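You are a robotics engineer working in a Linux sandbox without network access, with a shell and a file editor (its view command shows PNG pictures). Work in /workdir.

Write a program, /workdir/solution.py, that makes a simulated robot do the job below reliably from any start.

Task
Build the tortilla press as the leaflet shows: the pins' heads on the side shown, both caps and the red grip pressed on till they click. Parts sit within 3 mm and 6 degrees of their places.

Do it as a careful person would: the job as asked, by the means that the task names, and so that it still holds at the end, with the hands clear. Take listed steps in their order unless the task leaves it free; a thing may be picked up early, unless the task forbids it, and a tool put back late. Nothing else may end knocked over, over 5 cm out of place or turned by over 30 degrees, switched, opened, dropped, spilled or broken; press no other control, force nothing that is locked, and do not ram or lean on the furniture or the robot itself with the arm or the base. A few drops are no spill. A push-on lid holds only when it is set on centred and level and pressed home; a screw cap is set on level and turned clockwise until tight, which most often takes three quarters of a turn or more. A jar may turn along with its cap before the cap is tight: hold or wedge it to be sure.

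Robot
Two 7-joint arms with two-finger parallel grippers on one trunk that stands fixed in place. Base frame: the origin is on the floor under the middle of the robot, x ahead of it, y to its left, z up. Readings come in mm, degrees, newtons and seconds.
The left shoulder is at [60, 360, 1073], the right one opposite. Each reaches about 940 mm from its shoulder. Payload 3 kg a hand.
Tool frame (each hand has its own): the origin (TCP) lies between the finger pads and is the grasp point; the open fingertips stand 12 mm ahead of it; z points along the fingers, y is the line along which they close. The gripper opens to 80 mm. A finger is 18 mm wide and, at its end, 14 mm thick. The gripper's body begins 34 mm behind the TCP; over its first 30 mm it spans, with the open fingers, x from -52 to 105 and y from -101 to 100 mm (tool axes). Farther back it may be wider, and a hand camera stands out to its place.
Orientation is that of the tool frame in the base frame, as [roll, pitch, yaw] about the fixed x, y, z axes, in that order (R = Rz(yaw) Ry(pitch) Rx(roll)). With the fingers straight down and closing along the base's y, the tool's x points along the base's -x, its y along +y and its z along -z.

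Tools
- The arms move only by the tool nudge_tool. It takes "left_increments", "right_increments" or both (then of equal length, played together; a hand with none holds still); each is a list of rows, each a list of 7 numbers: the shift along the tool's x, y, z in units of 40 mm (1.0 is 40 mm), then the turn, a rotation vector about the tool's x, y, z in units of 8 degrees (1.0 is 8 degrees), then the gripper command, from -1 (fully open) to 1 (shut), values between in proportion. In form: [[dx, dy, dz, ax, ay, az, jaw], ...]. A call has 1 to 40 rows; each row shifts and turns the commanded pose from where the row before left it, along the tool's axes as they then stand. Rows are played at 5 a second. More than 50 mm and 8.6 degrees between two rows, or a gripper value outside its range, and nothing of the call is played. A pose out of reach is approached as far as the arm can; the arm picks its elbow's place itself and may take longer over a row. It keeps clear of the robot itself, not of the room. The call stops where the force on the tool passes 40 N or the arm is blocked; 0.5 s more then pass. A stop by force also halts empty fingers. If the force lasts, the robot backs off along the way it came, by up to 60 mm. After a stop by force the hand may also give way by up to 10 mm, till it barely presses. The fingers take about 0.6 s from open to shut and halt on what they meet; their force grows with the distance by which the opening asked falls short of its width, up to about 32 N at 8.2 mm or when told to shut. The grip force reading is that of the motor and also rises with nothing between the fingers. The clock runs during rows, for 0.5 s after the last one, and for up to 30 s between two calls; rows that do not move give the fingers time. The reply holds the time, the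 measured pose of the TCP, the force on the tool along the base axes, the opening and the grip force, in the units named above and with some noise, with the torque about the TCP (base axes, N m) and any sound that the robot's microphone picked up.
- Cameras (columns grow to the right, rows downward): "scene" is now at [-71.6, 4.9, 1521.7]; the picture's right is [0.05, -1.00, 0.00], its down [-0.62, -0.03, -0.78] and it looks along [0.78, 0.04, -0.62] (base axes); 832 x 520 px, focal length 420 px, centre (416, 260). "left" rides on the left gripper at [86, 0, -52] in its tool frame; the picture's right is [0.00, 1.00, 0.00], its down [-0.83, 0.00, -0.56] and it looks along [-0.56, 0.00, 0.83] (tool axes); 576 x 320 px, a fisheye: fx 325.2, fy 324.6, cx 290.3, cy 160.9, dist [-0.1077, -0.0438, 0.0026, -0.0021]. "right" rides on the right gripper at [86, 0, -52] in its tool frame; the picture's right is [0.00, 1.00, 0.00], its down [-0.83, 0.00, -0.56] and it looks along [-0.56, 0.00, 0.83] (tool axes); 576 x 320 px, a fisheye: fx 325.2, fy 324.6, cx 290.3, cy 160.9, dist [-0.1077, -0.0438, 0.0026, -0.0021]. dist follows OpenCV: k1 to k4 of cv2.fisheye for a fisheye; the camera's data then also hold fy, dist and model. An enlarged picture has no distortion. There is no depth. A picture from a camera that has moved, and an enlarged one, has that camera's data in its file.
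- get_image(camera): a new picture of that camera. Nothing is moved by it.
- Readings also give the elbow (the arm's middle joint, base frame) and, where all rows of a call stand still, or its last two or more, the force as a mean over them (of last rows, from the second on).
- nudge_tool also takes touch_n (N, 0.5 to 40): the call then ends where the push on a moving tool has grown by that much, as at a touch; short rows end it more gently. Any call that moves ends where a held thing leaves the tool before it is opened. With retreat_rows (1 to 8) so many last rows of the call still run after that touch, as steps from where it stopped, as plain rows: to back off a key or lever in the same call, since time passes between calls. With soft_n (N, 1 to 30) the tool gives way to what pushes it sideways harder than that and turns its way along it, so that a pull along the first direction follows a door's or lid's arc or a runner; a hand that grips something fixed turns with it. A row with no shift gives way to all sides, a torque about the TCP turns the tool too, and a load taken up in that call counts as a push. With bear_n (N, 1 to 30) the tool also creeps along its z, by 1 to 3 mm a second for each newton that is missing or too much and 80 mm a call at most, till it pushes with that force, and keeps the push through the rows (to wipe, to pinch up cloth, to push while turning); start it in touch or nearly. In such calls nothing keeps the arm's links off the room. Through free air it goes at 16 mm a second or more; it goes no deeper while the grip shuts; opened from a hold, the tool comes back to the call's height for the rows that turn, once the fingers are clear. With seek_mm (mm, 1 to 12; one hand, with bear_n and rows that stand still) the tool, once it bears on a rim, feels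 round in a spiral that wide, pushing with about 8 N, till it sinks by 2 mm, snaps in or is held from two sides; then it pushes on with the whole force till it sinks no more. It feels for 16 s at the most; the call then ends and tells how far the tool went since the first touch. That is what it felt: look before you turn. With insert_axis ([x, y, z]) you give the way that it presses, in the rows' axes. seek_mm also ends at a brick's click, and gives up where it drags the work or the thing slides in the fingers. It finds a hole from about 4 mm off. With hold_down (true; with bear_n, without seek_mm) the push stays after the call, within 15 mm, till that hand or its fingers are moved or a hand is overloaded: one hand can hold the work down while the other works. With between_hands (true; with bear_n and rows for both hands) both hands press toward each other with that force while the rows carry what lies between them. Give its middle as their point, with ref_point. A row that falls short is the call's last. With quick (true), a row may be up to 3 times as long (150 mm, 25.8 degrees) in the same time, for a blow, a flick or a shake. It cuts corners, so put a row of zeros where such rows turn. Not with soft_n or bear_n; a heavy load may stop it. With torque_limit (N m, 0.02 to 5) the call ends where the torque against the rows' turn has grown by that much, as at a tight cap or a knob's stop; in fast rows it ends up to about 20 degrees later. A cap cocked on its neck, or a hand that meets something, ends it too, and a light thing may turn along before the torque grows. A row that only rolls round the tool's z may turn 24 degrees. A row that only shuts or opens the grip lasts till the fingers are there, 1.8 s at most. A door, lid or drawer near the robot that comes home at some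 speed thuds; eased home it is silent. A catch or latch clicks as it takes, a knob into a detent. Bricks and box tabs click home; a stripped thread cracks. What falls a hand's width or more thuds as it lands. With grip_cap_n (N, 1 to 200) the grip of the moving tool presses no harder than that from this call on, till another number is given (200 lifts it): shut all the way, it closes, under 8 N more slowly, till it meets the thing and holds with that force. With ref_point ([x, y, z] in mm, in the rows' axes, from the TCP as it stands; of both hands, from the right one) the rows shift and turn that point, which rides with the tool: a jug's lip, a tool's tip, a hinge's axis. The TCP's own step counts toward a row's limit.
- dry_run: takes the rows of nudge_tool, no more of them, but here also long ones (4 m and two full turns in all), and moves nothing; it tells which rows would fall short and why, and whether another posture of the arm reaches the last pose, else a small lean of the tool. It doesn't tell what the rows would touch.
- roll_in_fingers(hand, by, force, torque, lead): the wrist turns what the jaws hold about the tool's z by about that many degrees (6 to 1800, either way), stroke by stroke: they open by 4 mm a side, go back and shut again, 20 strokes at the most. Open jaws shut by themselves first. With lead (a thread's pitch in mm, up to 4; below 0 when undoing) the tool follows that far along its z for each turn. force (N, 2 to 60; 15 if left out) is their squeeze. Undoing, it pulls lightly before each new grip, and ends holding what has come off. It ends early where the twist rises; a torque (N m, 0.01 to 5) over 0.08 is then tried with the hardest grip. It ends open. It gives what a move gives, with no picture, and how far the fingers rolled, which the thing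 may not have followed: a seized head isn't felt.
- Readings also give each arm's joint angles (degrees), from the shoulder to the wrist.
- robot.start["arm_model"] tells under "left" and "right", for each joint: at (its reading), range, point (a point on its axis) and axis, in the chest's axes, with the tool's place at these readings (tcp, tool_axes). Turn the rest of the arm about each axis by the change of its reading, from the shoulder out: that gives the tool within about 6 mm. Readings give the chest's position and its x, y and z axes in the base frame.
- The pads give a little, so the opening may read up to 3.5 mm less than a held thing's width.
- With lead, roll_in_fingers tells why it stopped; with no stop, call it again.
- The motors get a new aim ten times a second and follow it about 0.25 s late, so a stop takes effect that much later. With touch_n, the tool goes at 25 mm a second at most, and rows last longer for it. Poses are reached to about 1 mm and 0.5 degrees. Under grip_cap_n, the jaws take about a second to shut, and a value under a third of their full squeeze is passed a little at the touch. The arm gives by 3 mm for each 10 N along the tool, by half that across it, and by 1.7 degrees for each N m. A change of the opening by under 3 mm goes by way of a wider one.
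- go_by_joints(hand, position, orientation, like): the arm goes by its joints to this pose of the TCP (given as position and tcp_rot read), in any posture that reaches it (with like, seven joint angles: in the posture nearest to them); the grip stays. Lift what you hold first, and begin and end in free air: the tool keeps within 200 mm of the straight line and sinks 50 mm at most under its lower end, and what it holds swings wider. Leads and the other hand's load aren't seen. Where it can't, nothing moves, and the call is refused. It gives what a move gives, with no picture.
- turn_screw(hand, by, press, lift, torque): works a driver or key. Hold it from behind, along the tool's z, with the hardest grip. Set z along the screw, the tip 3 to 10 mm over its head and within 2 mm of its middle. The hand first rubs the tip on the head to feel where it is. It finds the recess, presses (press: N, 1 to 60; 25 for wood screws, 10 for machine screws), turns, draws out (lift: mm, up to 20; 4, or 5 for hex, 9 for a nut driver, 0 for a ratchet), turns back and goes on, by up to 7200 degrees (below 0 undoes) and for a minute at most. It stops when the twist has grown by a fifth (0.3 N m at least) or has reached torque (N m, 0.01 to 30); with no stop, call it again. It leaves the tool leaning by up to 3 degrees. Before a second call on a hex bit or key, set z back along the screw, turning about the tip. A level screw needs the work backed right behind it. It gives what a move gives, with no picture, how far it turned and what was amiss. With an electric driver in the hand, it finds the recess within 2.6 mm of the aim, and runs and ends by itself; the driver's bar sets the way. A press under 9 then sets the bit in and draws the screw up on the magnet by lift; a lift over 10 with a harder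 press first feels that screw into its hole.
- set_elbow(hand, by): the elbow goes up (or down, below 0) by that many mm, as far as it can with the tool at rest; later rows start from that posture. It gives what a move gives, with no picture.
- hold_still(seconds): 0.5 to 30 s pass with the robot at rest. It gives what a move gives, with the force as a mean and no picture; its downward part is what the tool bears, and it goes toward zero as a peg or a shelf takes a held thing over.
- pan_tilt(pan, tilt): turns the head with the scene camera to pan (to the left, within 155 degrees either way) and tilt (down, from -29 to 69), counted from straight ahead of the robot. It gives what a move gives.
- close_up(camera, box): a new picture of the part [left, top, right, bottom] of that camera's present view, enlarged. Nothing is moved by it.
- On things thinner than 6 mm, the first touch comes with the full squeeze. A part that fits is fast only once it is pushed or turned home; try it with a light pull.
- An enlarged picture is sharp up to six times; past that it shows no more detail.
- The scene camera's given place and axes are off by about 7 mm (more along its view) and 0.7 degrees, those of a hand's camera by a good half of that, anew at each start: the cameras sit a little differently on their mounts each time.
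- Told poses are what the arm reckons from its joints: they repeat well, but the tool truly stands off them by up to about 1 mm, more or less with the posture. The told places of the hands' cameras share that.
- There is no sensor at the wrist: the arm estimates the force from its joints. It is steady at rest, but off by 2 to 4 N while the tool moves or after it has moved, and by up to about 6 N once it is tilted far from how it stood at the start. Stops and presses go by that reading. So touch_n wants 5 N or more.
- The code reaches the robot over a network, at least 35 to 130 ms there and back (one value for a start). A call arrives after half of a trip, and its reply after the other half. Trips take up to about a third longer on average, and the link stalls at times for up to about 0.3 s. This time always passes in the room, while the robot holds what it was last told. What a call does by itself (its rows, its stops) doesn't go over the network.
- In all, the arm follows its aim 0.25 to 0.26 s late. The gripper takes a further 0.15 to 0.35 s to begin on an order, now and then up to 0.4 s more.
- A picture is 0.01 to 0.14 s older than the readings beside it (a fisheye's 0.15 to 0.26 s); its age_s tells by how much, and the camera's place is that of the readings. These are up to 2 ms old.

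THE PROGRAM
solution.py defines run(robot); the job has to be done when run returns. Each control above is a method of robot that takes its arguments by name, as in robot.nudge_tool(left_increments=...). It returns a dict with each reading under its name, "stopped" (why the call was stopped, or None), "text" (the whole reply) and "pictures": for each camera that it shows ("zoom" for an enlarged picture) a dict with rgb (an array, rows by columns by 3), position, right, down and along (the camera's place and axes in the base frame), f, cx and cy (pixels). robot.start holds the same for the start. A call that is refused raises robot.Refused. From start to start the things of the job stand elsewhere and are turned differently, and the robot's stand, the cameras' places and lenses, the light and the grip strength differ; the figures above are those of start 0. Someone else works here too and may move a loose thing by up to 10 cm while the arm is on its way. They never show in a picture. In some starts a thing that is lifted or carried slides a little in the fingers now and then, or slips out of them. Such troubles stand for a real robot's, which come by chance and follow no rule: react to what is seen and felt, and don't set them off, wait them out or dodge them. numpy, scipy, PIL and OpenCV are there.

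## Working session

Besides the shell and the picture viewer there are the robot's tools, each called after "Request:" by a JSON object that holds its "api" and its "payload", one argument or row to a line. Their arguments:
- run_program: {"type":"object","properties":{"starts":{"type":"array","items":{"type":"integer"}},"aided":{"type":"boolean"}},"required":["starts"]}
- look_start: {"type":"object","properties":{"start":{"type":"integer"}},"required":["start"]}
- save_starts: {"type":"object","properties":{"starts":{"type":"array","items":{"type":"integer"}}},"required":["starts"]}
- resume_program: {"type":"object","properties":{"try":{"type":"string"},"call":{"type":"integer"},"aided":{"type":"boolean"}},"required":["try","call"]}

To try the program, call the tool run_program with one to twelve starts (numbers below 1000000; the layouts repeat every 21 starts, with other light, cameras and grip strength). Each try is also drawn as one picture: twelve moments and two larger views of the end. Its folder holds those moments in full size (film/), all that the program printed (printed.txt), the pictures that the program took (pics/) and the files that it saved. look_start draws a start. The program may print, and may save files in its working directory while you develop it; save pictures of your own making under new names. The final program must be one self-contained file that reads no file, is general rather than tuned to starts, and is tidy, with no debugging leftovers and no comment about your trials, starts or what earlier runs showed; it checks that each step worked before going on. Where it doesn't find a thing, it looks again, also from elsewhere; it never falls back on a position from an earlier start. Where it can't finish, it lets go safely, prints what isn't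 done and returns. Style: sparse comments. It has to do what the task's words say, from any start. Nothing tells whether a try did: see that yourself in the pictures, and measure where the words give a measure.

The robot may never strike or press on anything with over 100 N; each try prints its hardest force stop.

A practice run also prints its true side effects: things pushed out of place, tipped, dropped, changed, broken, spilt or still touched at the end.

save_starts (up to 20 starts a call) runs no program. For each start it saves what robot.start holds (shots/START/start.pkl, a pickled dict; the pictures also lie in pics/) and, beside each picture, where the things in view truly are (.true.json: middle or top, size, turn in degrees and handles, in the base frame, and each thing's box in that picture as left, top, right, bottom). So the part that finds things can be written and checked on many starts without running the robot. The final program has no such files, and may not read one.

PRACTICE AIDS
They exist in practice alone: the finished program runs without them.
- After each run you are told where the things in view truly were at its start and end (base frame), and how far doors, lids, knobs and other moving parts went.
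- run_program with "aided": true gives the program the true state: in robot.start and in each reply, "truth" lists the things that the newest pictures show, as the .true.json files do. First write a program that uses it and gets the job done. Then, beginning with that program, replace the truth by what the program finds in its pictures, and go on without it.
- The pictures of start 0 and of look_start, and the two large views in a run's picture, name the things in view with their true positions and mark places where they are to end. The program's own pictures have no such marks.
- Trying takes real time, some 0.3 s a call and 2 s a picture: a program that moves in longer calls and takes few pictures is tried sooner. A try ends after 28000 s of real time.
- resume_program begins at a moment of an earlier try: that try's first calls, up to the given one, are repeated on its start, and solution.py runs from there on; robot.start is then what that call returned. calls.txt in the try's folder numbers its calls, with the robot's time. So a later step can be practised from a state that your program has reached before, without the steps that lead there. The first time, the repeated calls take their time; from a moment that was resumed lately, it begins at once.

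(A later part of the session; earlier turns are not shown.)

```bash
cd /workdir; cat src/f_job.py
```

```text
# ---------------------------------------------------------------- looking at parts and moving them about

class Worker:
    def __init__(self, robot):
        self.body, self.room = Body(robot), Room()
        self.plan, self.base = Planner(self.room), self.room.base
        self.left, self.right = self.body.arms
        self.ready = False

    def travel(self, arm, goal):
        self.body.follow(arm, self.plan.way(arm, goal, 22 if arm.load else 36))
        self.body.raise_elbow(arm)
        self.check_load(arm)

    def check_load(self, arm):
        if arm.load and arm.opening < 0.7 * arm.width - 2:
            thing, arm.load = arm.load, None
            thing.carrier = thing.local = None
            raise Setback(f'the {thing.kind} has slipped out of the hand')

    def park(self, arm):
        goal = PARKING[arm.sign]
        if apart(arm.pose, goal)[0] > 20:
            self.travel(arm, goal)
        joints = arm.posture(goal)[0]
        if abs(joints - arm.joints).max() > 35 and not arm.load:
            self.body.call('go_by_joints', hand=arm.side, position=goal[:3, 3].tolist(), like=joints.tolist(),
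                           orientation=Rotation.from_matrix(goal[:3, :3]).as_euler('xyz', degrees=True).tolist())

    def first_look(self, attempt):
        body, room = self.body, self.room
        for thing in room.things:
            thing.local = None
        for arm in body.arms:
            arm.asked = 80
        body.play({arm: arm.leg(arm.pose, PARKING[arm.sign], 36) for arm in body.arms}, 1)
        pan, tilt = HEAD_POSES[attempt % len(HEAD_POSES)]
        body.call('pan_tilt', pan=pan, tilt=tilt)
        for arm in body.arms:
            body.calibrate(arm)
        shot = body.panorama(750)
        room.find_counter(shot)
        for thing in (room.leaflet, self.base):
            if not room.find(shot, thing, 10):
                raise Setback(f'the {thing.kind} is not in view')
        seen = self.base.pose
        self.base.pose = level(*seen[:2, 3], room.top, yaw_of(seen))
        self.locate_base(25, 3)
        room.top = self.base.pose[2, 3]
        body.scene_error = room.register(shot, seen)
        shot.pose = shot.pose @ body.scene_error
        room.find_counter(shot)
        room.find(shot, room.leaflet, 2)
        room.survey(shot)
        self.ready = True

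    def overview(self):
        for arm in self.body.arms:
            self.park(arm)
        self.room.survey(self.body.panorama(self.room.front + 230))

    def look_about(self, kind):
        """Looks along the counter with the hands' cameras for a part that the head does not see."""
        room = self.room
        thing = next(t for t in room.things if t.kind == kind and t.local is None)
        for y in np.arange(room.right + 110, 750, 190):
            arm, middle = self.left if y > 50 else self.right, np.array([room.front + 170, y, room.top])
            if (goal := self.plan.viewpoint(arm, middle, 340)) is not None:
                self.park(self.body.other(arm))
                arm.asked = 80
                self.travel(arm, goal)
                if room.find(self.body.shoot(arm, middle + grid([-190, 190], [-170, 170], [0])), thing, 1, True):
                    return thing
        raise Setback(f'no {kind} is to be seen')

    def inspect(self, arm, thing, reach, slack=0.7):
        """Finds a loose thing near where it was, with the camera of a hand."""
        T = thing.pose
        shot = self.body.shoot(arm, apply(T, thing.shape.corners + np.sign(thing.shape.corners) * reach))
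        guesses = [T, T @ frame(R=rot(Z * 180))] if thing.kind in ('cap', 'grip') and reach > 8 else [T]
        T, merit = max((self.room.match(shot, thing, g, reach, reach, slack) for g in guesses), key=lambda m: m[1])
        if merit < 0.5:
            self.room.misses.append((thing.kind, thing.pose[:3, 3]))
            raise Setback(f'the {thing.kind} is not where it was')
        thing.pose = T
        return shot

    def locate_base(self, reach=12, slack=0.7, arm=None):
        arm = arm or (self.left if self.base.pose[1, 3] > 0 else self.right)
        self.park(self.body.other(arm))
        goal = self.plan.viewpoint(arm, apply(self.base.pose, Z * 45), 260)
        if goal is None:
            raise Setback('the base is out of reach')
        arm.asked = 80
        self.travel(arm, goal)
        return self.inspect(arm, self.base, reach, slack)

    def refit(self, shot, thing, sigmas, reach=2.5):
        """Adjusts the pose of a thing of the press in a picture that may show only a part of it."""
        T, support = fit([shot], thing.shape, thing.pose, sigmas, reach, self.base.pose[:3, :3],
                         cover=self.room.cover(thing))
        if support > 0.5:
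            thing.pose = T
        return support > 0.5

    def way_out(self, thing):
        """The shift that frees a part: along its seat if it is in one, else up."""
        local = inv(self.base.pose) @ thing.pose
        for seat, (home, way, distance) in SEATS.items():
            offset = (home - local)[:3, 3]
            if seat.endswith(thing.kind) and norm(np.cross(offset, way)) < 5 and -5 < offset @ way < distance - 6:
                return self.base.pose[:3, :3] @ way * (offset @ way - distance)
        return np.zeros(3)

    def pick(self, arm, thing, usable):
        body = self.body

        def choose():
            if grasp := self.plan.grasp(arm, thing, usable):
                return grasp
            raise Setback(f'there is no way to take the {thing.kind}')

        self.park(body.other(arm))
        arm.asked = 80
        grasp = choose()
        for distance, reach in ((grasp.back, 14), (grasp.back * 0.4, 5)):
            self.travel(arm, self.plan.within_reach(arm, backed(grasp.tool, distance)))
            self.inspect(arm, thing, reach)
            grasp = choose()
        body.set_jaws(arm, grasp.opening)
        if apart(arm.pose, backed(grasp.tool, 26))[0] > 8:
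            self.travel(arm, backed(grasp.tool, 26))
        body.trim(arm, backed(grasp.tool, 26), 0.9)
        if body.feel(arm, grasp.tool, 8, 3):
            raise Setback(f'the fingers met something on their way to the {thing.kind}')
        body.trim(arm, grasp.tool, 0.9)
        body.shut(arm)
        if not grasp.width - 6 < arm.opening < grasp.width + 2.5:
            raise Setback(f'the fingers did not close on the {thing.kind}')
        thing.attach(arm)
        thing.local = shifted(thing.local, -Y * apply(thing.local, apply(inv(grasp.held), np.zeros(3)))[1])
        arm.load, arm.width = thing, grasp.width
        self.lift(arm)

    def lift(self, arm):
        out = self.way_out(arm.load)
        self.body.go(arm, shifted(arm.pose, out if out.any() else Z * 22), 6)
        self.check_load(arm)

    def let_go(self, arm, carrier=None, back=60):
        if thing := arm.load:
            thing.attach(carrier)
        arm.load = None
        self.body.set_jaws(arm, min(80, arm.opening + 12))
        self.body.go(arm, self.plan.within_reach(arm, backed(arm.pose, back)), 10)

    def put_down(self, arm, places):
        thing = arm.load
        self.look_in_hand(arm, [self.body.shoot(arm, apply(thing.pose, thing.shape.corners * 1.3))])
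        for place in places:
            tool = self.plan.setting_down(arm, thing, thing.local, arm.width, place)
            if tool is not None:
                self.travel(arm, shifted(tool, Z * 16))
                self.body.feel(arm, shifted(tool, -Z * 1.5), 6, 1.2)
                self.check_load(arm)
                self.let_go(arm, back=40)
                thing.pose = place
                return
        raise Setback(f'there is no place to put the {thing.kind} down')

    def free_hands(self):
        """Puts down what the hands hold and takes them away from the counter."""
        for arm in sorted(self.body.arms, key=lambda a: a.load is not None):
            with contextlib.suppress(Setback):
                self.check_load(arm)
                if arm.load:
                    self.lift(arm)
                    self.put_down(arm, itertools.islice(self.plan.places(arm.load, arm.pose[:3, 3]), 400))
            with contextlib.suppress(Setback):
                if arm.load:
                    self.body.feel(arm, shifted(arm.pose, Z * (self.room.top + 12 - arm.pose[2, 3])), 6, 2)
                if arm.load or arm.pose[2, 3] < self.room.top + 160:
                    self.let_go(arm)
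            self.park(arm)

    def look_in_hand(self, arm, shots):
        """Finds how the part lies between the fingers; it may have slid or swung in them."""
        thing, axes, middle = arm.load, arm.pose[:3, :3], arm.pose[:3, 3]
        shape, cover = thing.shape, self.room.cover(thing)
        rolls = [thing.pose @ frame(R=rot(X * shape.period * k / 3)) for k in (0, 1, -1)] if shape.period else [thing.pose]
        guesses = [turned(T, axes[:, 1] * a, middle) for T in rolls for a in spread(16, 1.5 if shape.radius > 100 else 4)]
        slides = grid(spread(9, 1.3), [0], spread(9, 1.3)) @ axes.T
        starts = [thing.pose] + [T for _, T in search(shots[0], shape, guesses, slides, 1.3, cover, 2)]
        found = [fit(shots, shape, T, (2, 0.4, 1.5, 1.5, 1, 0.4), 2, axes, pivot=middle, cover=cover) for T in starts]
        T, support = max(found, key=lambda f: f[1] + 0.08 * (f is found[0]))
        if support > 0.45:
            thing.pose = T
        return support > 0.45

    def slide_base(self, yaw, wanted_y):
        """Drags the base by a pair of its posts to the front of the counter."""
        body, base = self.body, self.base
        for _ in range(5):
            paths = list(itertools.islice(self.plan.slides(yaw, wanted_y), 3))
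            if paths and np.all(np.array(apart(paths[0][-1], base.pose)) < (14, 6)):
                return
            drags = [(self.plan.drag(body.arms, path), len(path)) for path in paths]
            if not any(path for (_, _, path), _ in drags):
                raise Setback('there is no way to slide the base')
            (arm, hold, path), _ = max(drags, key=lambda d: len(d[0][2]) / d[1])
            self.park(body.other(arm))
            arm.asked = 80
            self.travel(arm, backed(base.pose @ hold, 75))
            self.inspect(arm, base, 10)
            body.trim(arm, backed(base.pose @ hold, 50), 1)
            if body.feel(arm, base.pose @ hold, 8):
                raise Setback('the fingers met something on their way to the base')
            body.shut(arm)
            if arm.opening < 26:
                raise Setback('the fingers did not close on the base')
            stopped = body.play({arm: [T @ hold for T in path]}, 2)
            T = arm.pose @ inv(hold)
            base.pose = level(*T[:2, 3], base.pose[2, 3], yaw_of(T))
            self.let_go(arm)
            if stopped:
                raise Setback('the base met something')
            self.locate_base(25, arm=arm)


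# ---------------------------------------------------------------- the job

class Builder(Worker):
    def __init__(self, robot):
        super().__init__(robot)
        self.fitted = {}

    def fetch(self, arms, seat):
        """Gets a part for a seat into one of these hands; one that is out of their reach is brought nearer first."""
        kind = seat.split()[-1]
        parts = [t for t in self.room.known(*self.fitted.values()) if t.kind == kind] or [self.look_about(kind)]
        parts.sort(key=lambda t: not self.way_out(t).any())

        def usable(arm, thing):
            return lambda g: self.plan.seating(arm, thing, g.held, g.width, seat) is not None

        for thing, arm in itertools.product(parts, arms):
            if self.plan.grasp(arm, thing, usable(arm, thing)):
                self.pick(arm, thing, usable(arm, thing))
                return arm
        for arm, giver, thing in itertools.product(arms, (self.right, self.left), parts):
            if (place := self.plan.relay(giver, arm, thing, usable(arm, thing))) is not None:
                self.pick(giver, thing, lambda g: self.plan.setting_down(giver, thing, g.held, g.width, place) is not None)
                self.put_down(giver, [place])
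                self.pick(arm, thing, usable(arm, thing))
                return arm
        raise Setback(f'there is no way to bring the {kind} to its place')

    def footing(self, seat):
        """The pose of the base as the part that this seat is on has it."""
        if seat not in UNDER:
            return self.base.pose
        T = self.fitted[UNDER[seat]].pose
        flips = [np.eye(3)] + FLIPS.get(UNDER[seat], [])
        return max((T @ frame(R=flip) @ inv(SEATS[UNDER[seat]][0]) for flip in flips), key=lambda T: T[2, 2])

    def sight(self, arm, seat):
        """Measures the held part against the press, from the hand and from the head."""
        thing, base = arm.load, self.base
        home = base.pose @ SEATS[seat][0]
        around = np.vstack([apply(thing.pose, thing.shape.corners), home[:3, 3] + grid(*[[-60, 60]] * 3)])
        near = self.body.shoot(arm, around)
        seen = thing.kind != 'plate' and self.refit(near, base, BASE_PLAY)
        if seat in UNDER:
            self.refit(near, self.fitted[UNDER[seat]], (0.7, 1.5, 0.3, 0.1, 0.1, 0.8))
        far = self.body.shoot_scene(np.vstack([around, apply(base.pose, base.shape.corners)]))
        T, support = fit([far], base.shape, base.pose, (3, 3, 0.3, 0.1, 0.1, 0.2), 3, far.pose[:3, :3],
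                         cover=self.room.cover(base))
        shots = [near]
        if support > 0.5 and apart(T, base.pose)[0] < 7:
            far.pose = base.pose @ inv(T) @ far.pose
            shots.append(far)
        elif not seen:
            raise Setback('the base is not where it was')
        if not self.look_in_hand(arm, shots):
            raise Setback(f'the {thing.kind} is not seen in the hand')

    def line_up(self, arm, seat):
        """Brings the held part in line with its seat; gives the hand's pose at home and the way in."""
        thing, (_, way, distance) = arm.load, SEATS[seat]
        for look in range(5):
            self.check_load(arm)
            tool = self.plan.seating(arm, thing, thing.local, arm.width, seat, self.footing(seat))
            if tool is None:
                raise Setback(f'the {thing.kind} is held badly')
            inward = self.footing(seat)[:3, :3] @ way
            staged = shifted(tool, -inward * (distance + (0 if look else 8)))
            error = (staged - arm.pose)[:3, 3]
            settled = look and norm(np.cross(error, inward)) < 1.5 and apart(staged, arm.pose)[1] < 1
            if look == 0:
                self.travel(arm, staged)
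            else:
                self.body.trim(arm, staged)
            if settled or look == 4:
                return tool, inward
            self.sight(arm, seat)

    def slide_in(self, arm, seat, depth, enough):
        """Slides the held part to a depth from home; where it catches, it is drawn back and tried a little aside."""
        for offset in ((0, 0), (0, 0), (1.3, 0), (-1.3, 0), (0, 1.3), (0, -1.3)):
            tool, inward = self.line_up(arm, seat)
            start = arm.pose
            tool = shifted(tool, offset[0] * tool[:3, 1] + offset[1] * np.cross(inward, tool[:3, 1]))
            if any(offset):
                self.body.trim(arm, shifted(tool, -inward * SEATS[seat][2]))
            self.body.feel(arm, shifted(tool, inward * depth), 8, 1.5)
            self.check_load(arm)
            if (arm.pose - tool)[:3, 3] @ inward > enough:
                return tool, inward
            self.body.go(arm, start, 5)
        raise Setback(f'the {seat} does not go in')

    def press(self, arm, seat, helper=None):
        """Pushes the held part on, against the other hand if there is one, till it clicks."""
        body, clicks = self.body, self.body.clicks
        tool, inward = self.slide_in(arm, seat, -3, -5.5)
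        idle, post = arm.force, helper and helper.pose
        if body.clicks == clicks:
            body.feel(arm, shifted(tool, inward), 7, 0.5)
        for _ in range(24):
            self.check_load(arm)
            beyond, push = (arm.pose - tool)[:3, 3] @ inward, (idle - arm.force) @ inward
            if body.clicks > clicks or beyond > 6 or push > 25:
                break
            steps = {arm: [shifted(arm.pose, inward * 0.7)]}
            if helper:
                steps[helper] = [shifted(helper.pose, -inward * np.clip((helper.pose - post)[:3, 3] @ inward, 0, 1))]
            if body.play(steps):
                break
        eased = np.clip((idle - arm.force) @ inward * 0.15, 0, 3)
        body.play({hand: [shifted(hand.pose, inward * eased * side)] for hand, side in ((arm, -1), (helper, 1)) if hand})
        if body.clicks <= clicks:
            raise Setback(f'the {seat} did not click')

    def straighten(self, arm, seat):
        """Swings the plate or the lever into line with the base, by the part that has just been put on it."""
        aside = (inv(self.base.pose) @ arm.load.pose)[1, 3]
        if abs(aside) > 0.8:
            self.body.feel(arm, shifted(arm.pose, Z * 0.5 - self.base.pose[:3, 1] * aside), 6, 0.7)
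            under, hinge = self.fitted[UNDER[seat]], SEATS['low pin' if seat == 'block' else 'high pin'][0][:3, 3]
            under.local = turned(under.local, -Z * np.degrees(aside / (SEATS[seat][0][0, 3] - hinge[0])), hinge)

    def measure(self, shot, thing, seat):
        """Finds a part on the press; tells whether it is seen in its seat. A pin may still stand out."""
        shape, (home, way, _) = thing.shape, SEATS[seat]
        if thing.kind == 'pin':
            guesses = [thing.pose @ frame(R=rot(X * a)) for a in (0, 20, 40)]
            shifts = np.outer(np.arange(-30, 8, 1.2), self.base.pose[:3, :3] @ way)
            thing.pose = search(shot, shape, guesses, shifts, 1.2, self.room.cover(thing), 1)[0][1]
        spin = 10 * abs(way) if shape.period else np.zeros(3)
        seen = self.refit(shot, thing, (2, 3, 1.5, *(1.5 + spin)), 3)
        offset, angle = self.error(thing, seat)
        if thing.kind == 'pin':
            offset = np.cross(offset, way)
        return seen and norm(offset) < 4 and angle < 5

    def error(self, thing, seat):
        """How a part's middle lies from its place, and how far the part is turned."""
        home, T = SEATS[seat][0], thing.local
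        offset = apply(T, thing.shape.centre) - apply(home, thing.shape.centre)
        if thing.shape.period:
            return offset, norm(swing(T[:3, 0], home[:3, 0]))
        return offset, min(apart(T @ frame(R=flip), home)[1] for flip in [np.eye(3)] + FLIPS.get(thing.kind, []))

    def leave(self, arm, seat):
        """Lets go of a part and looks whether it is in its seat, if need be also from higher up."""
        thing, clicks = arm.load, self.body.clicks
        self.let_go(arm, self.base, 130 if thing.shape.radius > 100 else 70)
        left_at = thing.local
        for look in range(2):
            if look:
                self.locate_base(arm=arm)
            pose, corners = thing.pose, thing.shape.corners
            shot = self.body.shoot(arm, apply(pose, corners * 1.2 + np.sign(corners) * 25))
            self.refit(shot, self.base, BASE_PLAY)
            thing.pose = pose
            if self.measure(shot, thing, seat) and self.body.clicks == clicks:
                if not thing.shape.period:
                    upright = turned(thing.local, swing(thing.local[:3, 2], np.sign(thing.local[2, 2]) * Z))
                    thing.local = shifted(upright, Z * (SEATS[seat][0] - upright)[2, 3])
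                self.fitted[seat] = thing
                return
            thing.local = left_at
        thing.attach(None)
        raise Setback(f'the {seat} is not in its place')

    def bring_base_round(self, first):
        """The low posts are to face the robot, with room for the hand beside the lever."""
        room, (x, y), yaw = self.room, self.base.pose[:2, 3], yaw_of(self.base.pose)
        if first or abs(x - room.front - 132) > 30 or abs(yaw) > 12 or not -140 < y < 320:
            beside = [t.pose[1, 3] + 192 for t in room.known() if t.kind in ('lever', 'grip') and t.carrier is None]
            self.slide_base(0, min(max([0, *beside]), 175))

    def fit_plate(self):
        plate, now = self.room.plate, yaw_of(self.base.pose)
        if plate.local is not None and not self.plan.grasp(
                self.left, plate, lambda g: self.plan.seating(self.left, plate, g.held, g.width, 'plate') is not None):
            self.slide_base(now - wrap(now, 180), self.base.pose[1, 3])
        self.fit_loose([self.left, self.right], 'plate')

    def fit_loose(self, arms, seat):
        arm = self.fetch(arms, seat)
        self.slide_in(arm, seat, *((-2.5, -7) if arm.load.kind == 'pin' else (1.5, -2.5)))
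        if seat in UNDER:
            self.straighten(arm, seat)
        self.leave(arm, seat)

    def back_pin(self, seat):
        """Pushes a pin home with the shut fingers of the right hand and keeps them there."""
        body, right, pin = self.body, self.right, self.fitted[seat]
        out = Y * (12 + max(0, -self.error(pin, seat)[0][1]))
        head = apply(SEATS[seat][0], X * -48.5)
        holds = [frame(head - R @ (-8, 0, 11), R) for R in (pointing(-90, 30, lean) for lean in (15, 25, 5))]
        hold = next((h for h in holds if self.plan.fits(right, self.base.pose @ shifted(h, -out), [0])), None)
        if hold is None:
            raise Setback('the head of the pin is out of reach')
        right.asked = 80
        self.travel(right, backed(self.base.pose @ shifted(hold, -out), 60))
        shot = body.shoot(right, apply(self.base.pose @ hold, grid(*[[-70, 70]] * 3)))
        self.refit(shot, self.base, (2, 2, 0.6, 0.1, 0.1, 0.5))
        body.set_jaws(right, 0)
        before = self.base.pose @ shifted(hold, -out)
        body.trim(right, backed(before, 25))
        if body.feel(right, before, 8, 2):
            raise Setback('the fingers met something on their way to the pin')
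        body.feel(right, self.base.pose @ shifted(hold, Y), 6, 0.7)
        if (inv(self.base.pose) @ right.pose - hold)[1, 3] < -7:
            raise Setback('the pin does not go home')
        pin.local = shifted(pin.local, -Y * self.error(pin, seat)[0][1])

    def fit_cap(self, seat):
        left, right = self.left, self.right
        cap, across = self.fetch([left], seat).load, self.base.pose[:3, 1]
        self.travel(left, shifted(self.plan.seating(left, cap, cap.local, left.width, seat), across * 50))
        self.back_pin(seat.replace('cap', 'pin'))
        self.press(left, seat, right)
        self.body.go(right, backed(shifted(right.pose, -across * 8), 40), 6)
        self.park(right)
        self.leave(left, seat)

    def fit_grip(self):
        self.fetch([self.right], 'grip')
        self.press(self.right, 'grip')
        self.straighten(self.right, 'grip')
        self.leave(self.right, 'grip')

    def step(self, seat):
        if seat == 'plate':
            return self.fit_plate()
        self.bring_base_round(seat == 'low pin')
        if seat == 'grip':
            return self.fit_grip()
        if seat.endswith('cap'):
            return self.fit_cap(seat)
        arms = {'block': [self.left, self.right], 'lever': [self.right, self.left]}.get(seat, [self.right])
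        self.fit_loose(arms, seat)

    def review(self):
        """Looks over the press; a loose part that has left its seat counts as not fitted."""
        shot, errors = self.locate_base(25), {}
        for seat, thing in list(self.fitted.items()):
            believed = thing.local
            if self.measure(shot, thing, seat):
                offset, angle = self.error(thing, seat)
                errors[seat] = norm(offset), angle
            if seat not in errors or thing.kind != 'pin':
                thing.local = believed
        last = next(reversed(self.fitted), 'grip')
        if last not in errors and not last.endswith(('cap', 'grip')):
            self.fitted.pop(last).attach(None)
        return errors

    def build(self):
        setbacks = in_a_row = 0
        while len(self.fitted) < len(SEATS) and setbacks < 16 and in_a_row < 6:
            try:
                if not self.ready:
                    self.first_look(setbacks)
                elif in_a_row:
                    self.free_hands()
                    self.overview()
                    self.review()
                self.step(next(seat for seat in SEATS if seat not in self.fitted))
                in_a_row = 0
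            except Setback as setback:
                print(f'Setback: {setback}.')
                setbacks, in_a_row = setbacks + 1, in_a_row + 1
        self.finish()

    def finish(self):
        missing = [seat for seat in SEATS if seat not in self.fitted]
        if not missing:
            with contextlib.suppress(Setback):
                for seat, (distance, angle) in self.review().items():
                    print(f'The {seat} is {distance:.1f} mm and {angle:.1f} degrees from its place.')
        if self.ready:
            with contextlib.suppress(Setback):
                self.free_hands()
        print(f'Not fitted: {", ".join(missing)}.' if missing else 'The press is built.')


def run(robot):
    Builder(robot).build()
```

```bash
cd /workdir; cat dev.py; cat build.py; cat lg.sh; cat hook.py; cat fake.py; ls runs
```

```text
import os, pickle, time, traceback, re
np.set_printoptions(precision=1, suppress=True, linewidth=200)
DEV = dict(n=0, job=None, fits=[], truth={}, depth=0, t=0)
def say(*a): print(f"[{DEV['n']} {DEV['t']:.0f}s]", *a, flush=True)
def pp(T): return f"{T[:3,3]} r{turn_of(T)}"
_call = Body.call
def call(self, name, **k):
    DEV['n'] += 1
    before = [(a.joints, a.pose) for a in self.arms]
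    r = _call(self, name, **k)
    DEV['reply'] = r
    if name == 'nudge_tool': DEV.setdefault('moves', []).append((DEV['n'], before, k, [(a.joints, a.pose) for a in self.arms], r['stopped']))
    DEV['t'] = r.get('t', DEV['t'])
    if r.get('truth'):
        DEV['truth'] = r['truth']
    extra = [l for l in r['text'].split('\n') if not re.match(r'(t|left_|right_|chest|head pan|stops so|left joints|right joints)', l) or re.match('th', l)]
    if name == 'nudge_tool':
        arms = [a for a in self.arms if a.side + '_increments' in k]
        o = {x: v for x, v in k.items() if 'increments' not in x}
        extra = [e for e in extra if not e.startswith('stopped in')]
        if (o and 'grip_cap_n' not in o) or extra or r['stopped'] or DEV.get('loud') or any(norm(a.force) > 8 for a in arms):
            say('  nudge', len(k[arms[0].side + '_increments']), o or '', *[f"{a.side[0]} {a.pose[:3,3]} F{a.force} w{a.opening:.1f}" for a in arms], (r['stopped'] or '')[:70], *extra)
    elif name not in ('close_up', 'get_image'): say('  ', name, *extra)
    return r
Body.call = call
_init = Shot.__init__
def init(self, *a, **k):
    _init(self, *a, **k); self.n = DEV['n']
Shot.__init__ = init
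_fit = fit
def name_of(shape): return next((k for k, v in SHAPES.items() if v is shape), 'fingers')
def overlay(shot, shape, T, cover):
    im = shot.rgb.copy(); p, n, w = shot.edges(shape, T, cover, 500)
    if len(p):
        for q, a in zip(shot.project(apply(T, p)), w): cv2.circle(im, tuple(np.round(q * 8).astype(int)), 6, (0, 255, 0) if a == 1 else (0, 160, 255), -1, cv2.LINE_AA, 3)
    return im
def fit(shots, shape, T, sigmas, reach, axes=np.eye(3), prior=None, pivot=None, cover=lambda T: ()):
    U, s = _fit(shots, shape, T, sigmas, reach, axes, prior, pivot, cover)
    if shots[0].size[0] < 1000:
        DEV['fits'].append(dict(shots=[dict(n=h.n, f=h.f, centre=h.centre, pose=h.pose, grey=h.grey, screen=[('hand' if a is HAND else 'knuckle' if a is KNUCKLE else name_of(a), a.lo, b) for a, b in h.screen]) for h in shots],
                                kind=name_of(shape), T=T, U=U, support=s, sigmas=sigmas, reach=reach, axes=axes, prior=prior, pivot=pivot, cover=[(name_of(a), b) for a, b in cover(U)]))
        if traceback.extract_stack()[-2].name != 'settle':
            say('  fit', traceback.extract_stack()[-2].name, name_of(shape), [h.n for h in shots], f'{s:.2f}', 'moved', (U - T)[:3, 3] @ axes, turn_of(U @ inv(T)) @ axes)
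    return U, s
def truth_of(thing):
    c = apply(thing.pose, thing.shape.centre)
    L = [t for t in DEV['truth'] if t['name'].split()[-1] == thing.kind]
    if not L: return ''
    t = min(L, key=lambda t: norm(np.array(t['centre']) - c)); return f"err {c - t['centre']} yaw {wrap(yaw_of(thing.pose) - t['yaw'], 90):.0f} tilt {t['tilt']}"
_match = Room.match
def match(self, shot, thing, *a, **k):
    T, m = _match(self, shot, thing, *a, **k)
    if shot.size[0] < 1000: say('  match', thing.kind, f'{m:.2f}', (T - a[0])[:3, 3], turn_of(T @ inv(a[0])))
    return T, m
Room.match = match
def traced(cls, name, after=None):
    f = getattr(cls, name)
    def g(self, *a, **k):
        say(name, *[getattr(x, 'side', getattr(x, 'kind', x)) for x in a if isinstance(x, (Arm, Thing, str, int, float))])
        r = f(self, *a, **k)
        if after: after(self, r, *a)
        return r
    setattr(cls, name, g)
def things(self, *a):
    say('   top', round(self.room.top, 1), 'front', self.room.front, 'right', self.room.right)
    for t in self.room.things: say('   ', t.kind, 'LOST' if t.local is None else f'{t.pose[:3,3]} {yaw_of(t.pose):.0f} {truth_of(t)}')
traced(Worker, 'first_look', things); traced(Worker, 'overview', things)
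traced(Worker, 'inspect', lambda s, r, arm, t, *a: say('   ->', t.pose[:3, 3], f'{yaw_of(t.pose):.1f}', truth_of(t)))
traced(Worker, 'pick', lambda s, r, arm, t, *a: say('   holds', t.kind, f'w {arm.opening}', t.local[:3, 3], 'joints', arm.joints))
traced(Builder, 'sight', lambda s, r, arm, seat: say('   in base', pp(inv(SEATS[seat][0]) @ inv(s.base.pose) @ arm.load.pose), truth_of(arm.load), '| base', truth_of(s.base)))
traced(Builder, 'measure', lambda s, r, shot, t, seat: say('   error', seat, r, *s.error(t, seat), truth_of(t), '| base', truth_of(s.base)))
for n in ('put_down', 'slide_base', 'locate_base', 'let_go', 'free_hands', 'look_about'): traced(Worker, n)
for n in ('slide_in', 'back_pin', 'straighten', 'review'): traced(Builder, n)
_press = Builder.press
def press(self, *a):
    say('press'); DEV['loud'] = 0; r = _press(self, *a); DEV['loud'] = 0; return r
Builder.press = press
_follow = Body.follow
def follow(self, arm, path):
    try: return _follow(self, arm, path)
    finally:
        q = arm.posture(path[-1])
        if q is None or (arm.forward(q[0])[2] - arm.forward(arm.joints)[2])[3, 2] > 60: say('   DRIFT', arm.side, arm.joints, 'planned', q and q[0])
Body.follow = follow
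_sb = Setback.__init__
def sb(self, *a):
    _sb(self, *a); say('SETBACK', *a); DEV.setdefault('sb', []).append((DEV['n'], *a))
Setback.__init__ = sb
def snapshot(J):
    R = J.room; idx = lambda t: None if t is None else R.things.index(t)
    return dict(n=DEV['n'], start=DEV['start'], room=(R.top, R.front, R.right), scene=J.body.scene, scene_error=J.body.scene_error,
                things=[(t.local, getattr(t.carrier, 'side', 'base') if t.carrier else None) for t in R.things],
                arms=[(a.mount, a.asked, idx(a.load), a.width) for a in J.body.arms], fitted={k: idx(t) for k, t in J.fitted.items()})
def restore(J, S):
    R = J.room; R.top, R.front, R.right = S['room']; J.body.scene, J.body.scene_error = S['scene'], S['scene_error']
    for t, (l, c) in zip(R.things, S['things']): t.local, t.carrier = l, c and getattr(J, c)
    for a, (m, k, l, w) in zip(J.body.arms, S['arms']): a.mount, a.asked, a.load, a.width = m, k, None if l is None else R.things[l], w
    J.fitted = {k: R.things[i] for k, i in S['fitted'].items()}
_step = Builder.step
def step(self, seat):
    if seat == DEV.get('until'): raise KeyboardInterrupt
    say('STEP', seat, f'cpu {time.process_time():.0f}')
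    pickle.dump(snapshot(self), open(f"ck_{seat.replace(' ', '_')}_{DEV['n']}.pkl", 'wb'))
    return _step(self, seat)
Builder.step = step
def run(robot):
    cfg = open('/workdir/dev.cfg').read().split('\n') if os.path.exists('/workdir/dev.cfg') else ['', '']
    DEV['until'] = cfg[1]
    if cfg[0] and 'arm_model' not in robot.start or cfg[0] and robot.start.get('t', 1) > 0:
        S = pickle.load(open(cfg[0], 'rb')); robot.start = S['start']; DEV['n'] = S['n']
        J = Builder(robot); restore(J, S); J.ready = True; J.body.call('hold_still', seconds=0.5)
    else: J = Builder(robot)
    DEV['start'] = robot.start; DEV['job'] = J
    if os.path.exists('/workdir/hook.py'): exec(open('/workdir/hook.py').read(), globals())
    try: J.build()
    except KeyboardInterrupt: say('until')
    except Exception: print(traceback.format_exc()[-500:])
    pickle.dump(DEV['fits'], open('fits.pkl', 'wb')); pickle.dump((robot.start['arm_model'], DEV.get('moves')), open('moves.pkl', 'wb')); print((' ' * 99 + '\n') * 15); say('END', len(J.fitted), DEV.get('sb', []), f'cpu {time.process_time():.0f}')
import glob,sys
s=''.join(open(f).read() for f in sorted(glob.glob('/workdir/src/[a-h]_*.py')))
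for extra in sys.argv[1:]: s+='\n\n'+open(extra).read()
open('/workdir/solution.py','w').write(s)
compile(s,'solution.py','exec')
#!/bin/bash
# usage: lg.sh run from to [width]
awk -v a=$2 -v b=$3 '{ if (match($0,/^\[[0-9]+/)) n=substr($0,2,RLENGTH-1)+0; if (n>=a && n<=b) print }' runs/$1*/printed.txt | grep -v "^Setback\|^\.\.\.\." | sed -e 's/(right hand)//; s/(left hand)//; s/the force on the tool changed by as much as was asked.*/TOUCH/; s/the force on the tool changed by as mu/TOUCH/; s/  */ /g; s/{.touch_n.: \([0-9]*\)}/t\1/' | cut -c1-${4:-170}
def build(self):
    body, base, arm = self.body, self.base, self.right
    def truth():
        t = next(t for t in DEV['truth'] if t['name'] == 'press base'); return t['centre'], t['yaw']
    def take(point):
        hold = frame(point, pointing(0 if abs(yaw_of(base.pose)) > 90 else 180))
        arm.asked = 80
        self.travel(arm, backed(base.pose @ hold, 75)); self.inspect(arm, base, 10)
        body.trim(arm, backed(base.pose @ hold, 50), 1); body.feel(arm, base.pose @ hold, 8); body.shut(arm)
        return hold
    def move(name, fn, n):
        T0 = arm.pose; say(name)
        for i in range(1, n + 1):
            st = body.play({arm: arm.leg(arm.pose, fn(T0, i), 5, 2)})
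            r = DEV['reply']; say('  ', arm.pose[:3, 3], f'{yaw_of(arm.pose):.1f}', 'F', arm.force, 'M', np.array(r['right_moment']) * 10, arm.opening, r['right_grip_force'], st and st[:70])
        body.shoot(arm, apply(base.pose, base.shape.corners)); say('  truth', truth())
    self.park(self.left)
    hold = take((105.2, 0, 82))
    say(DEV['reply']['right_grip_force'])
    c = base.pose[:3, 3]
    move('spin about centre', lambda T, i: turned(T, -Z * 6 * i, c), 3)
    move('spin back', lambda T, i: turned(T, Z * 6 * i, c), 3)
    far = apply(base.pose, X * -135)
    move('pivot far', lambda T, i: turned(T, -Z * 4 * i, far), 3)
    move('pivot back', lambda T, i: turned(T, Z * 4 * i, far), 3)
    move('lift', lambda T, i: shifted(T, Z * 2 * i), 3)
    move('spin lifted', lambda T, i: turned(T, -Z * 6 * i, c), 3)
    move('spin back', lambda T, i: turned(T, Z * 6 * i, c), 3)
    move('lower', lambda T, i: shifted(T, -Z * 6), 1)
    move('pull over', lambda T, i: shifted(T, -X * 50 * i), 2)
    move('push back', lambda T, i: shifted(T, X * 8 * i), 6)
    self.let_go(arm)
    say(body.robot.dry_run(right_increments=[[0, 0, -1, 0, 0, 0, -1]])['text'])
    say(list(body.robot.dry_run(right_increments=[[0, 0, -1, 0, 0, 0, -1]])))
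    self.locate_base(25, arm=arm)
Builder.build = build
import sys,pickle,time,traceback,json,glob
import t2
src=''.join(open(f).read() for f in sorted(glob.glob('/workdir/src/[a-h]_*.py')))
exec(compile(src,'sol','exec'))
class Fake:
    class Refused(Exception): pass
    def __init__(s,n):
        s.start=pickle.load(open(f'shots/{n}/start.pkl','rb')); s.r={k:v for k,v in s.start.items() if k not in('pictures',)}; s.rows=0; s.calls=0; s.log=[]
        s.T={h:frame(s.r[h+'_position'],Rotation.from_euler('xyz',s.r[h+'_tcp_rot'],degrees=True).as_matrix()) for h in('left','right')}; s.stop={'left':0,'right':0}
    def nudge_tool(s,**k):
        s.calls+=1
        for h in('left','right'):
            for r in k.get(h+'_increments',[]):
                assert norm(r[:3])*40<=50 and norm(r[3:6])*8<=8.6,r
                s.T[h]=s.T[h]@frame(np.array(r[:3])*40,rot(np.array(r[3:6])*8)); s.rows+=1
                s.r[h+'_gripper_width']=max(40*(1-r[6]),s.stop[h])
                if r[6]<1: s.stop[h]=0
            s.r[h+'_position']=s.T[h][:3,3]; s.r[h+'_tcp_rot']=Rotation.from_matrix(s.T[h][:3,:3]).as_euler('xyz',degrees=True)
            a=getattr(s.job,h); p=a.posture(s.T[h])
            if p: s.r[h+'_joint angles']=p[0]
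        s.r['text']=''; return s.r
    def go_by_joints(s,**k): return s.r
def make(n,verbose=False):
    L,tr=t2.load(n); f=Fake(n); J=Builder(f); f.job=J; R=J.room
    try: R.front,R.right,lp,rp=pickle.load(open(f'cache/{n}.pkl','rb'))
    except Exception:
        sh=t2.pano(L); Q=t2.Room(); Q.find_counter(sh); Q.find(sh,Q.leaflet,10); Q.find(sh,Q.base,10); seen=Q.base.pose; Q.base.pose=tr['base'][0]; sh.pose=sh.pose@Q.register(sh,seen); Q.leaflet.local=None; Q.find_counter(sh); Q.survey(sh)
        R.front,R.right,lp,rp=Q.front,Q.right,Q.leaflet.pose,Q.rest.pose; pickle.dump((R.front,R.right,lp,rp),open(f'cache/{n}.pkl','wb'))
    tr['leaflet']=[lp]; a,b=tr['pin']; tr['rest']=[frame((a[:3,3]+b[:3,3])/2-Z*14.7,a[:3,:3])]
    for t in R.things: t.local=tr[t.kind].pop()
    ev=f.log
    def first(a):
        J.ready=True; J.body.play({arm: arm.leg(arm.pose, PARKING[arm.sign], 36) for arm in J.body.arms}, 1)
    J.first_look=first; J.inspect=lambda *a,**k:None; J.sight=lambda *a:None; J.refit=lambda *a,**k:True; J.look_in_hand=lambda *a:True; J.body.shoot=lambda *a:None
    g0=J.plan.grasp
    def grasp(arm,thing,usable):
        g=g0(arm,thing,usable)
        if g: J.last=g,thing
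        return g
    J.plan.grasp=grasp
    d0=J.plan.drag
    def drag(*a):
        J.last=None; return d0(*a)
    J.plan.drag=drag
    sh0=J.body.shut
    def desc(T):
        z=T[:3,2]; x=T[:3,0]; y=T[:3,1]
        return 'h%.0f t%.0f l%.0f'%(np.degrees(np.arctan2(y[0],-y[1]))+0,np.degrees(np.arcsin(-x[2]/max(np.hypot(x[2],z[2]),1e-9))),np.degrees(np.arcsin(y[2])))
    def shut(arm):
        if J.last and norm(J.last[0].tool[:3,3]-arm.pose[:3,3])<3:
            f.stop[arm.side]=J.last[0].width; ev.append(f'{arm.side[0]}:{J.last[1].kind}{J.last[0].width}@{arm.pose[0,3]-R.front:.0f},{arm.pose[1,3]:.0f},{arm.pose[2,3]-915:.0f} {desc(arm.pose)}')
        else: f.stop[arm.side]=66; ev.append(f'{arm.side[0]}:hold {desc(arm.pose)}')
        sh0(arm)
    J.body.shut=shut
    def press(arm,seat,helper=None): J.slide_in(arm,seat,0,-5)
    J.press=press
    lg=J.let_go
    def let_go(arm,*a,**k):
        ev.append('->'+desc(arm.pose) if arm.load else '-> base %.0f,%.0f,%.0f'%(R.base.pose[0,3]-R.front,R.base.pose[1,3],yaw_of(R.base.pose))); lg(arm,*a,**k)
    J.let_go=let_go
    def measure(shot,thing,seat):
        thing.local=frame(SEATS[seat][0][:3,3],thing.local[:3,:3]); return True
    J.measure=measure
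    J.overview=lambda:None
    return J,f
if __name__=='__main__':
    import os; os.makedirs('cache',exist_ok=True)
    v='-v' in sys.argv
    for n in map(int,[a for a in sys.argv[1:] if a!='-v'] or range(20)):
        J,f=make(n); t0=time.time(); res='ok'
        try:
            J.first_look(0)
            for s in SEATS: J.step(s)
            J.review()
        except Setback as e: res=f'FAIL {e} at {traceback.extract_tb(e.__traceback__)[-2].name}'
        print(n,res,list(J.fitted)[-1:],'rows',f.rows,'calls',f.calls,'cpu %.0f'%(time.time()-t0),'front',J.room.front,flush=True)
        if v or res!='ok': print('   ',' | '.join(f.log))
002_start1
003_start0
003_start1
004_start0
004_start1
005_start0
006_start0
007_start0
008_start1
009_start0
009_start1
009_start2
009_start3
009_start4
009_start5
009_start6
009_start7
009_start8
009_start9
010_start10
010_start11
010_start12
010_start13
010_start14
010_start15
010_start16
010_start17
010_start18
010_start19
011_start10
012_start10
013_start10
014_start10
015_start10
016_start0
016_start12
016_start13
017_start0
```

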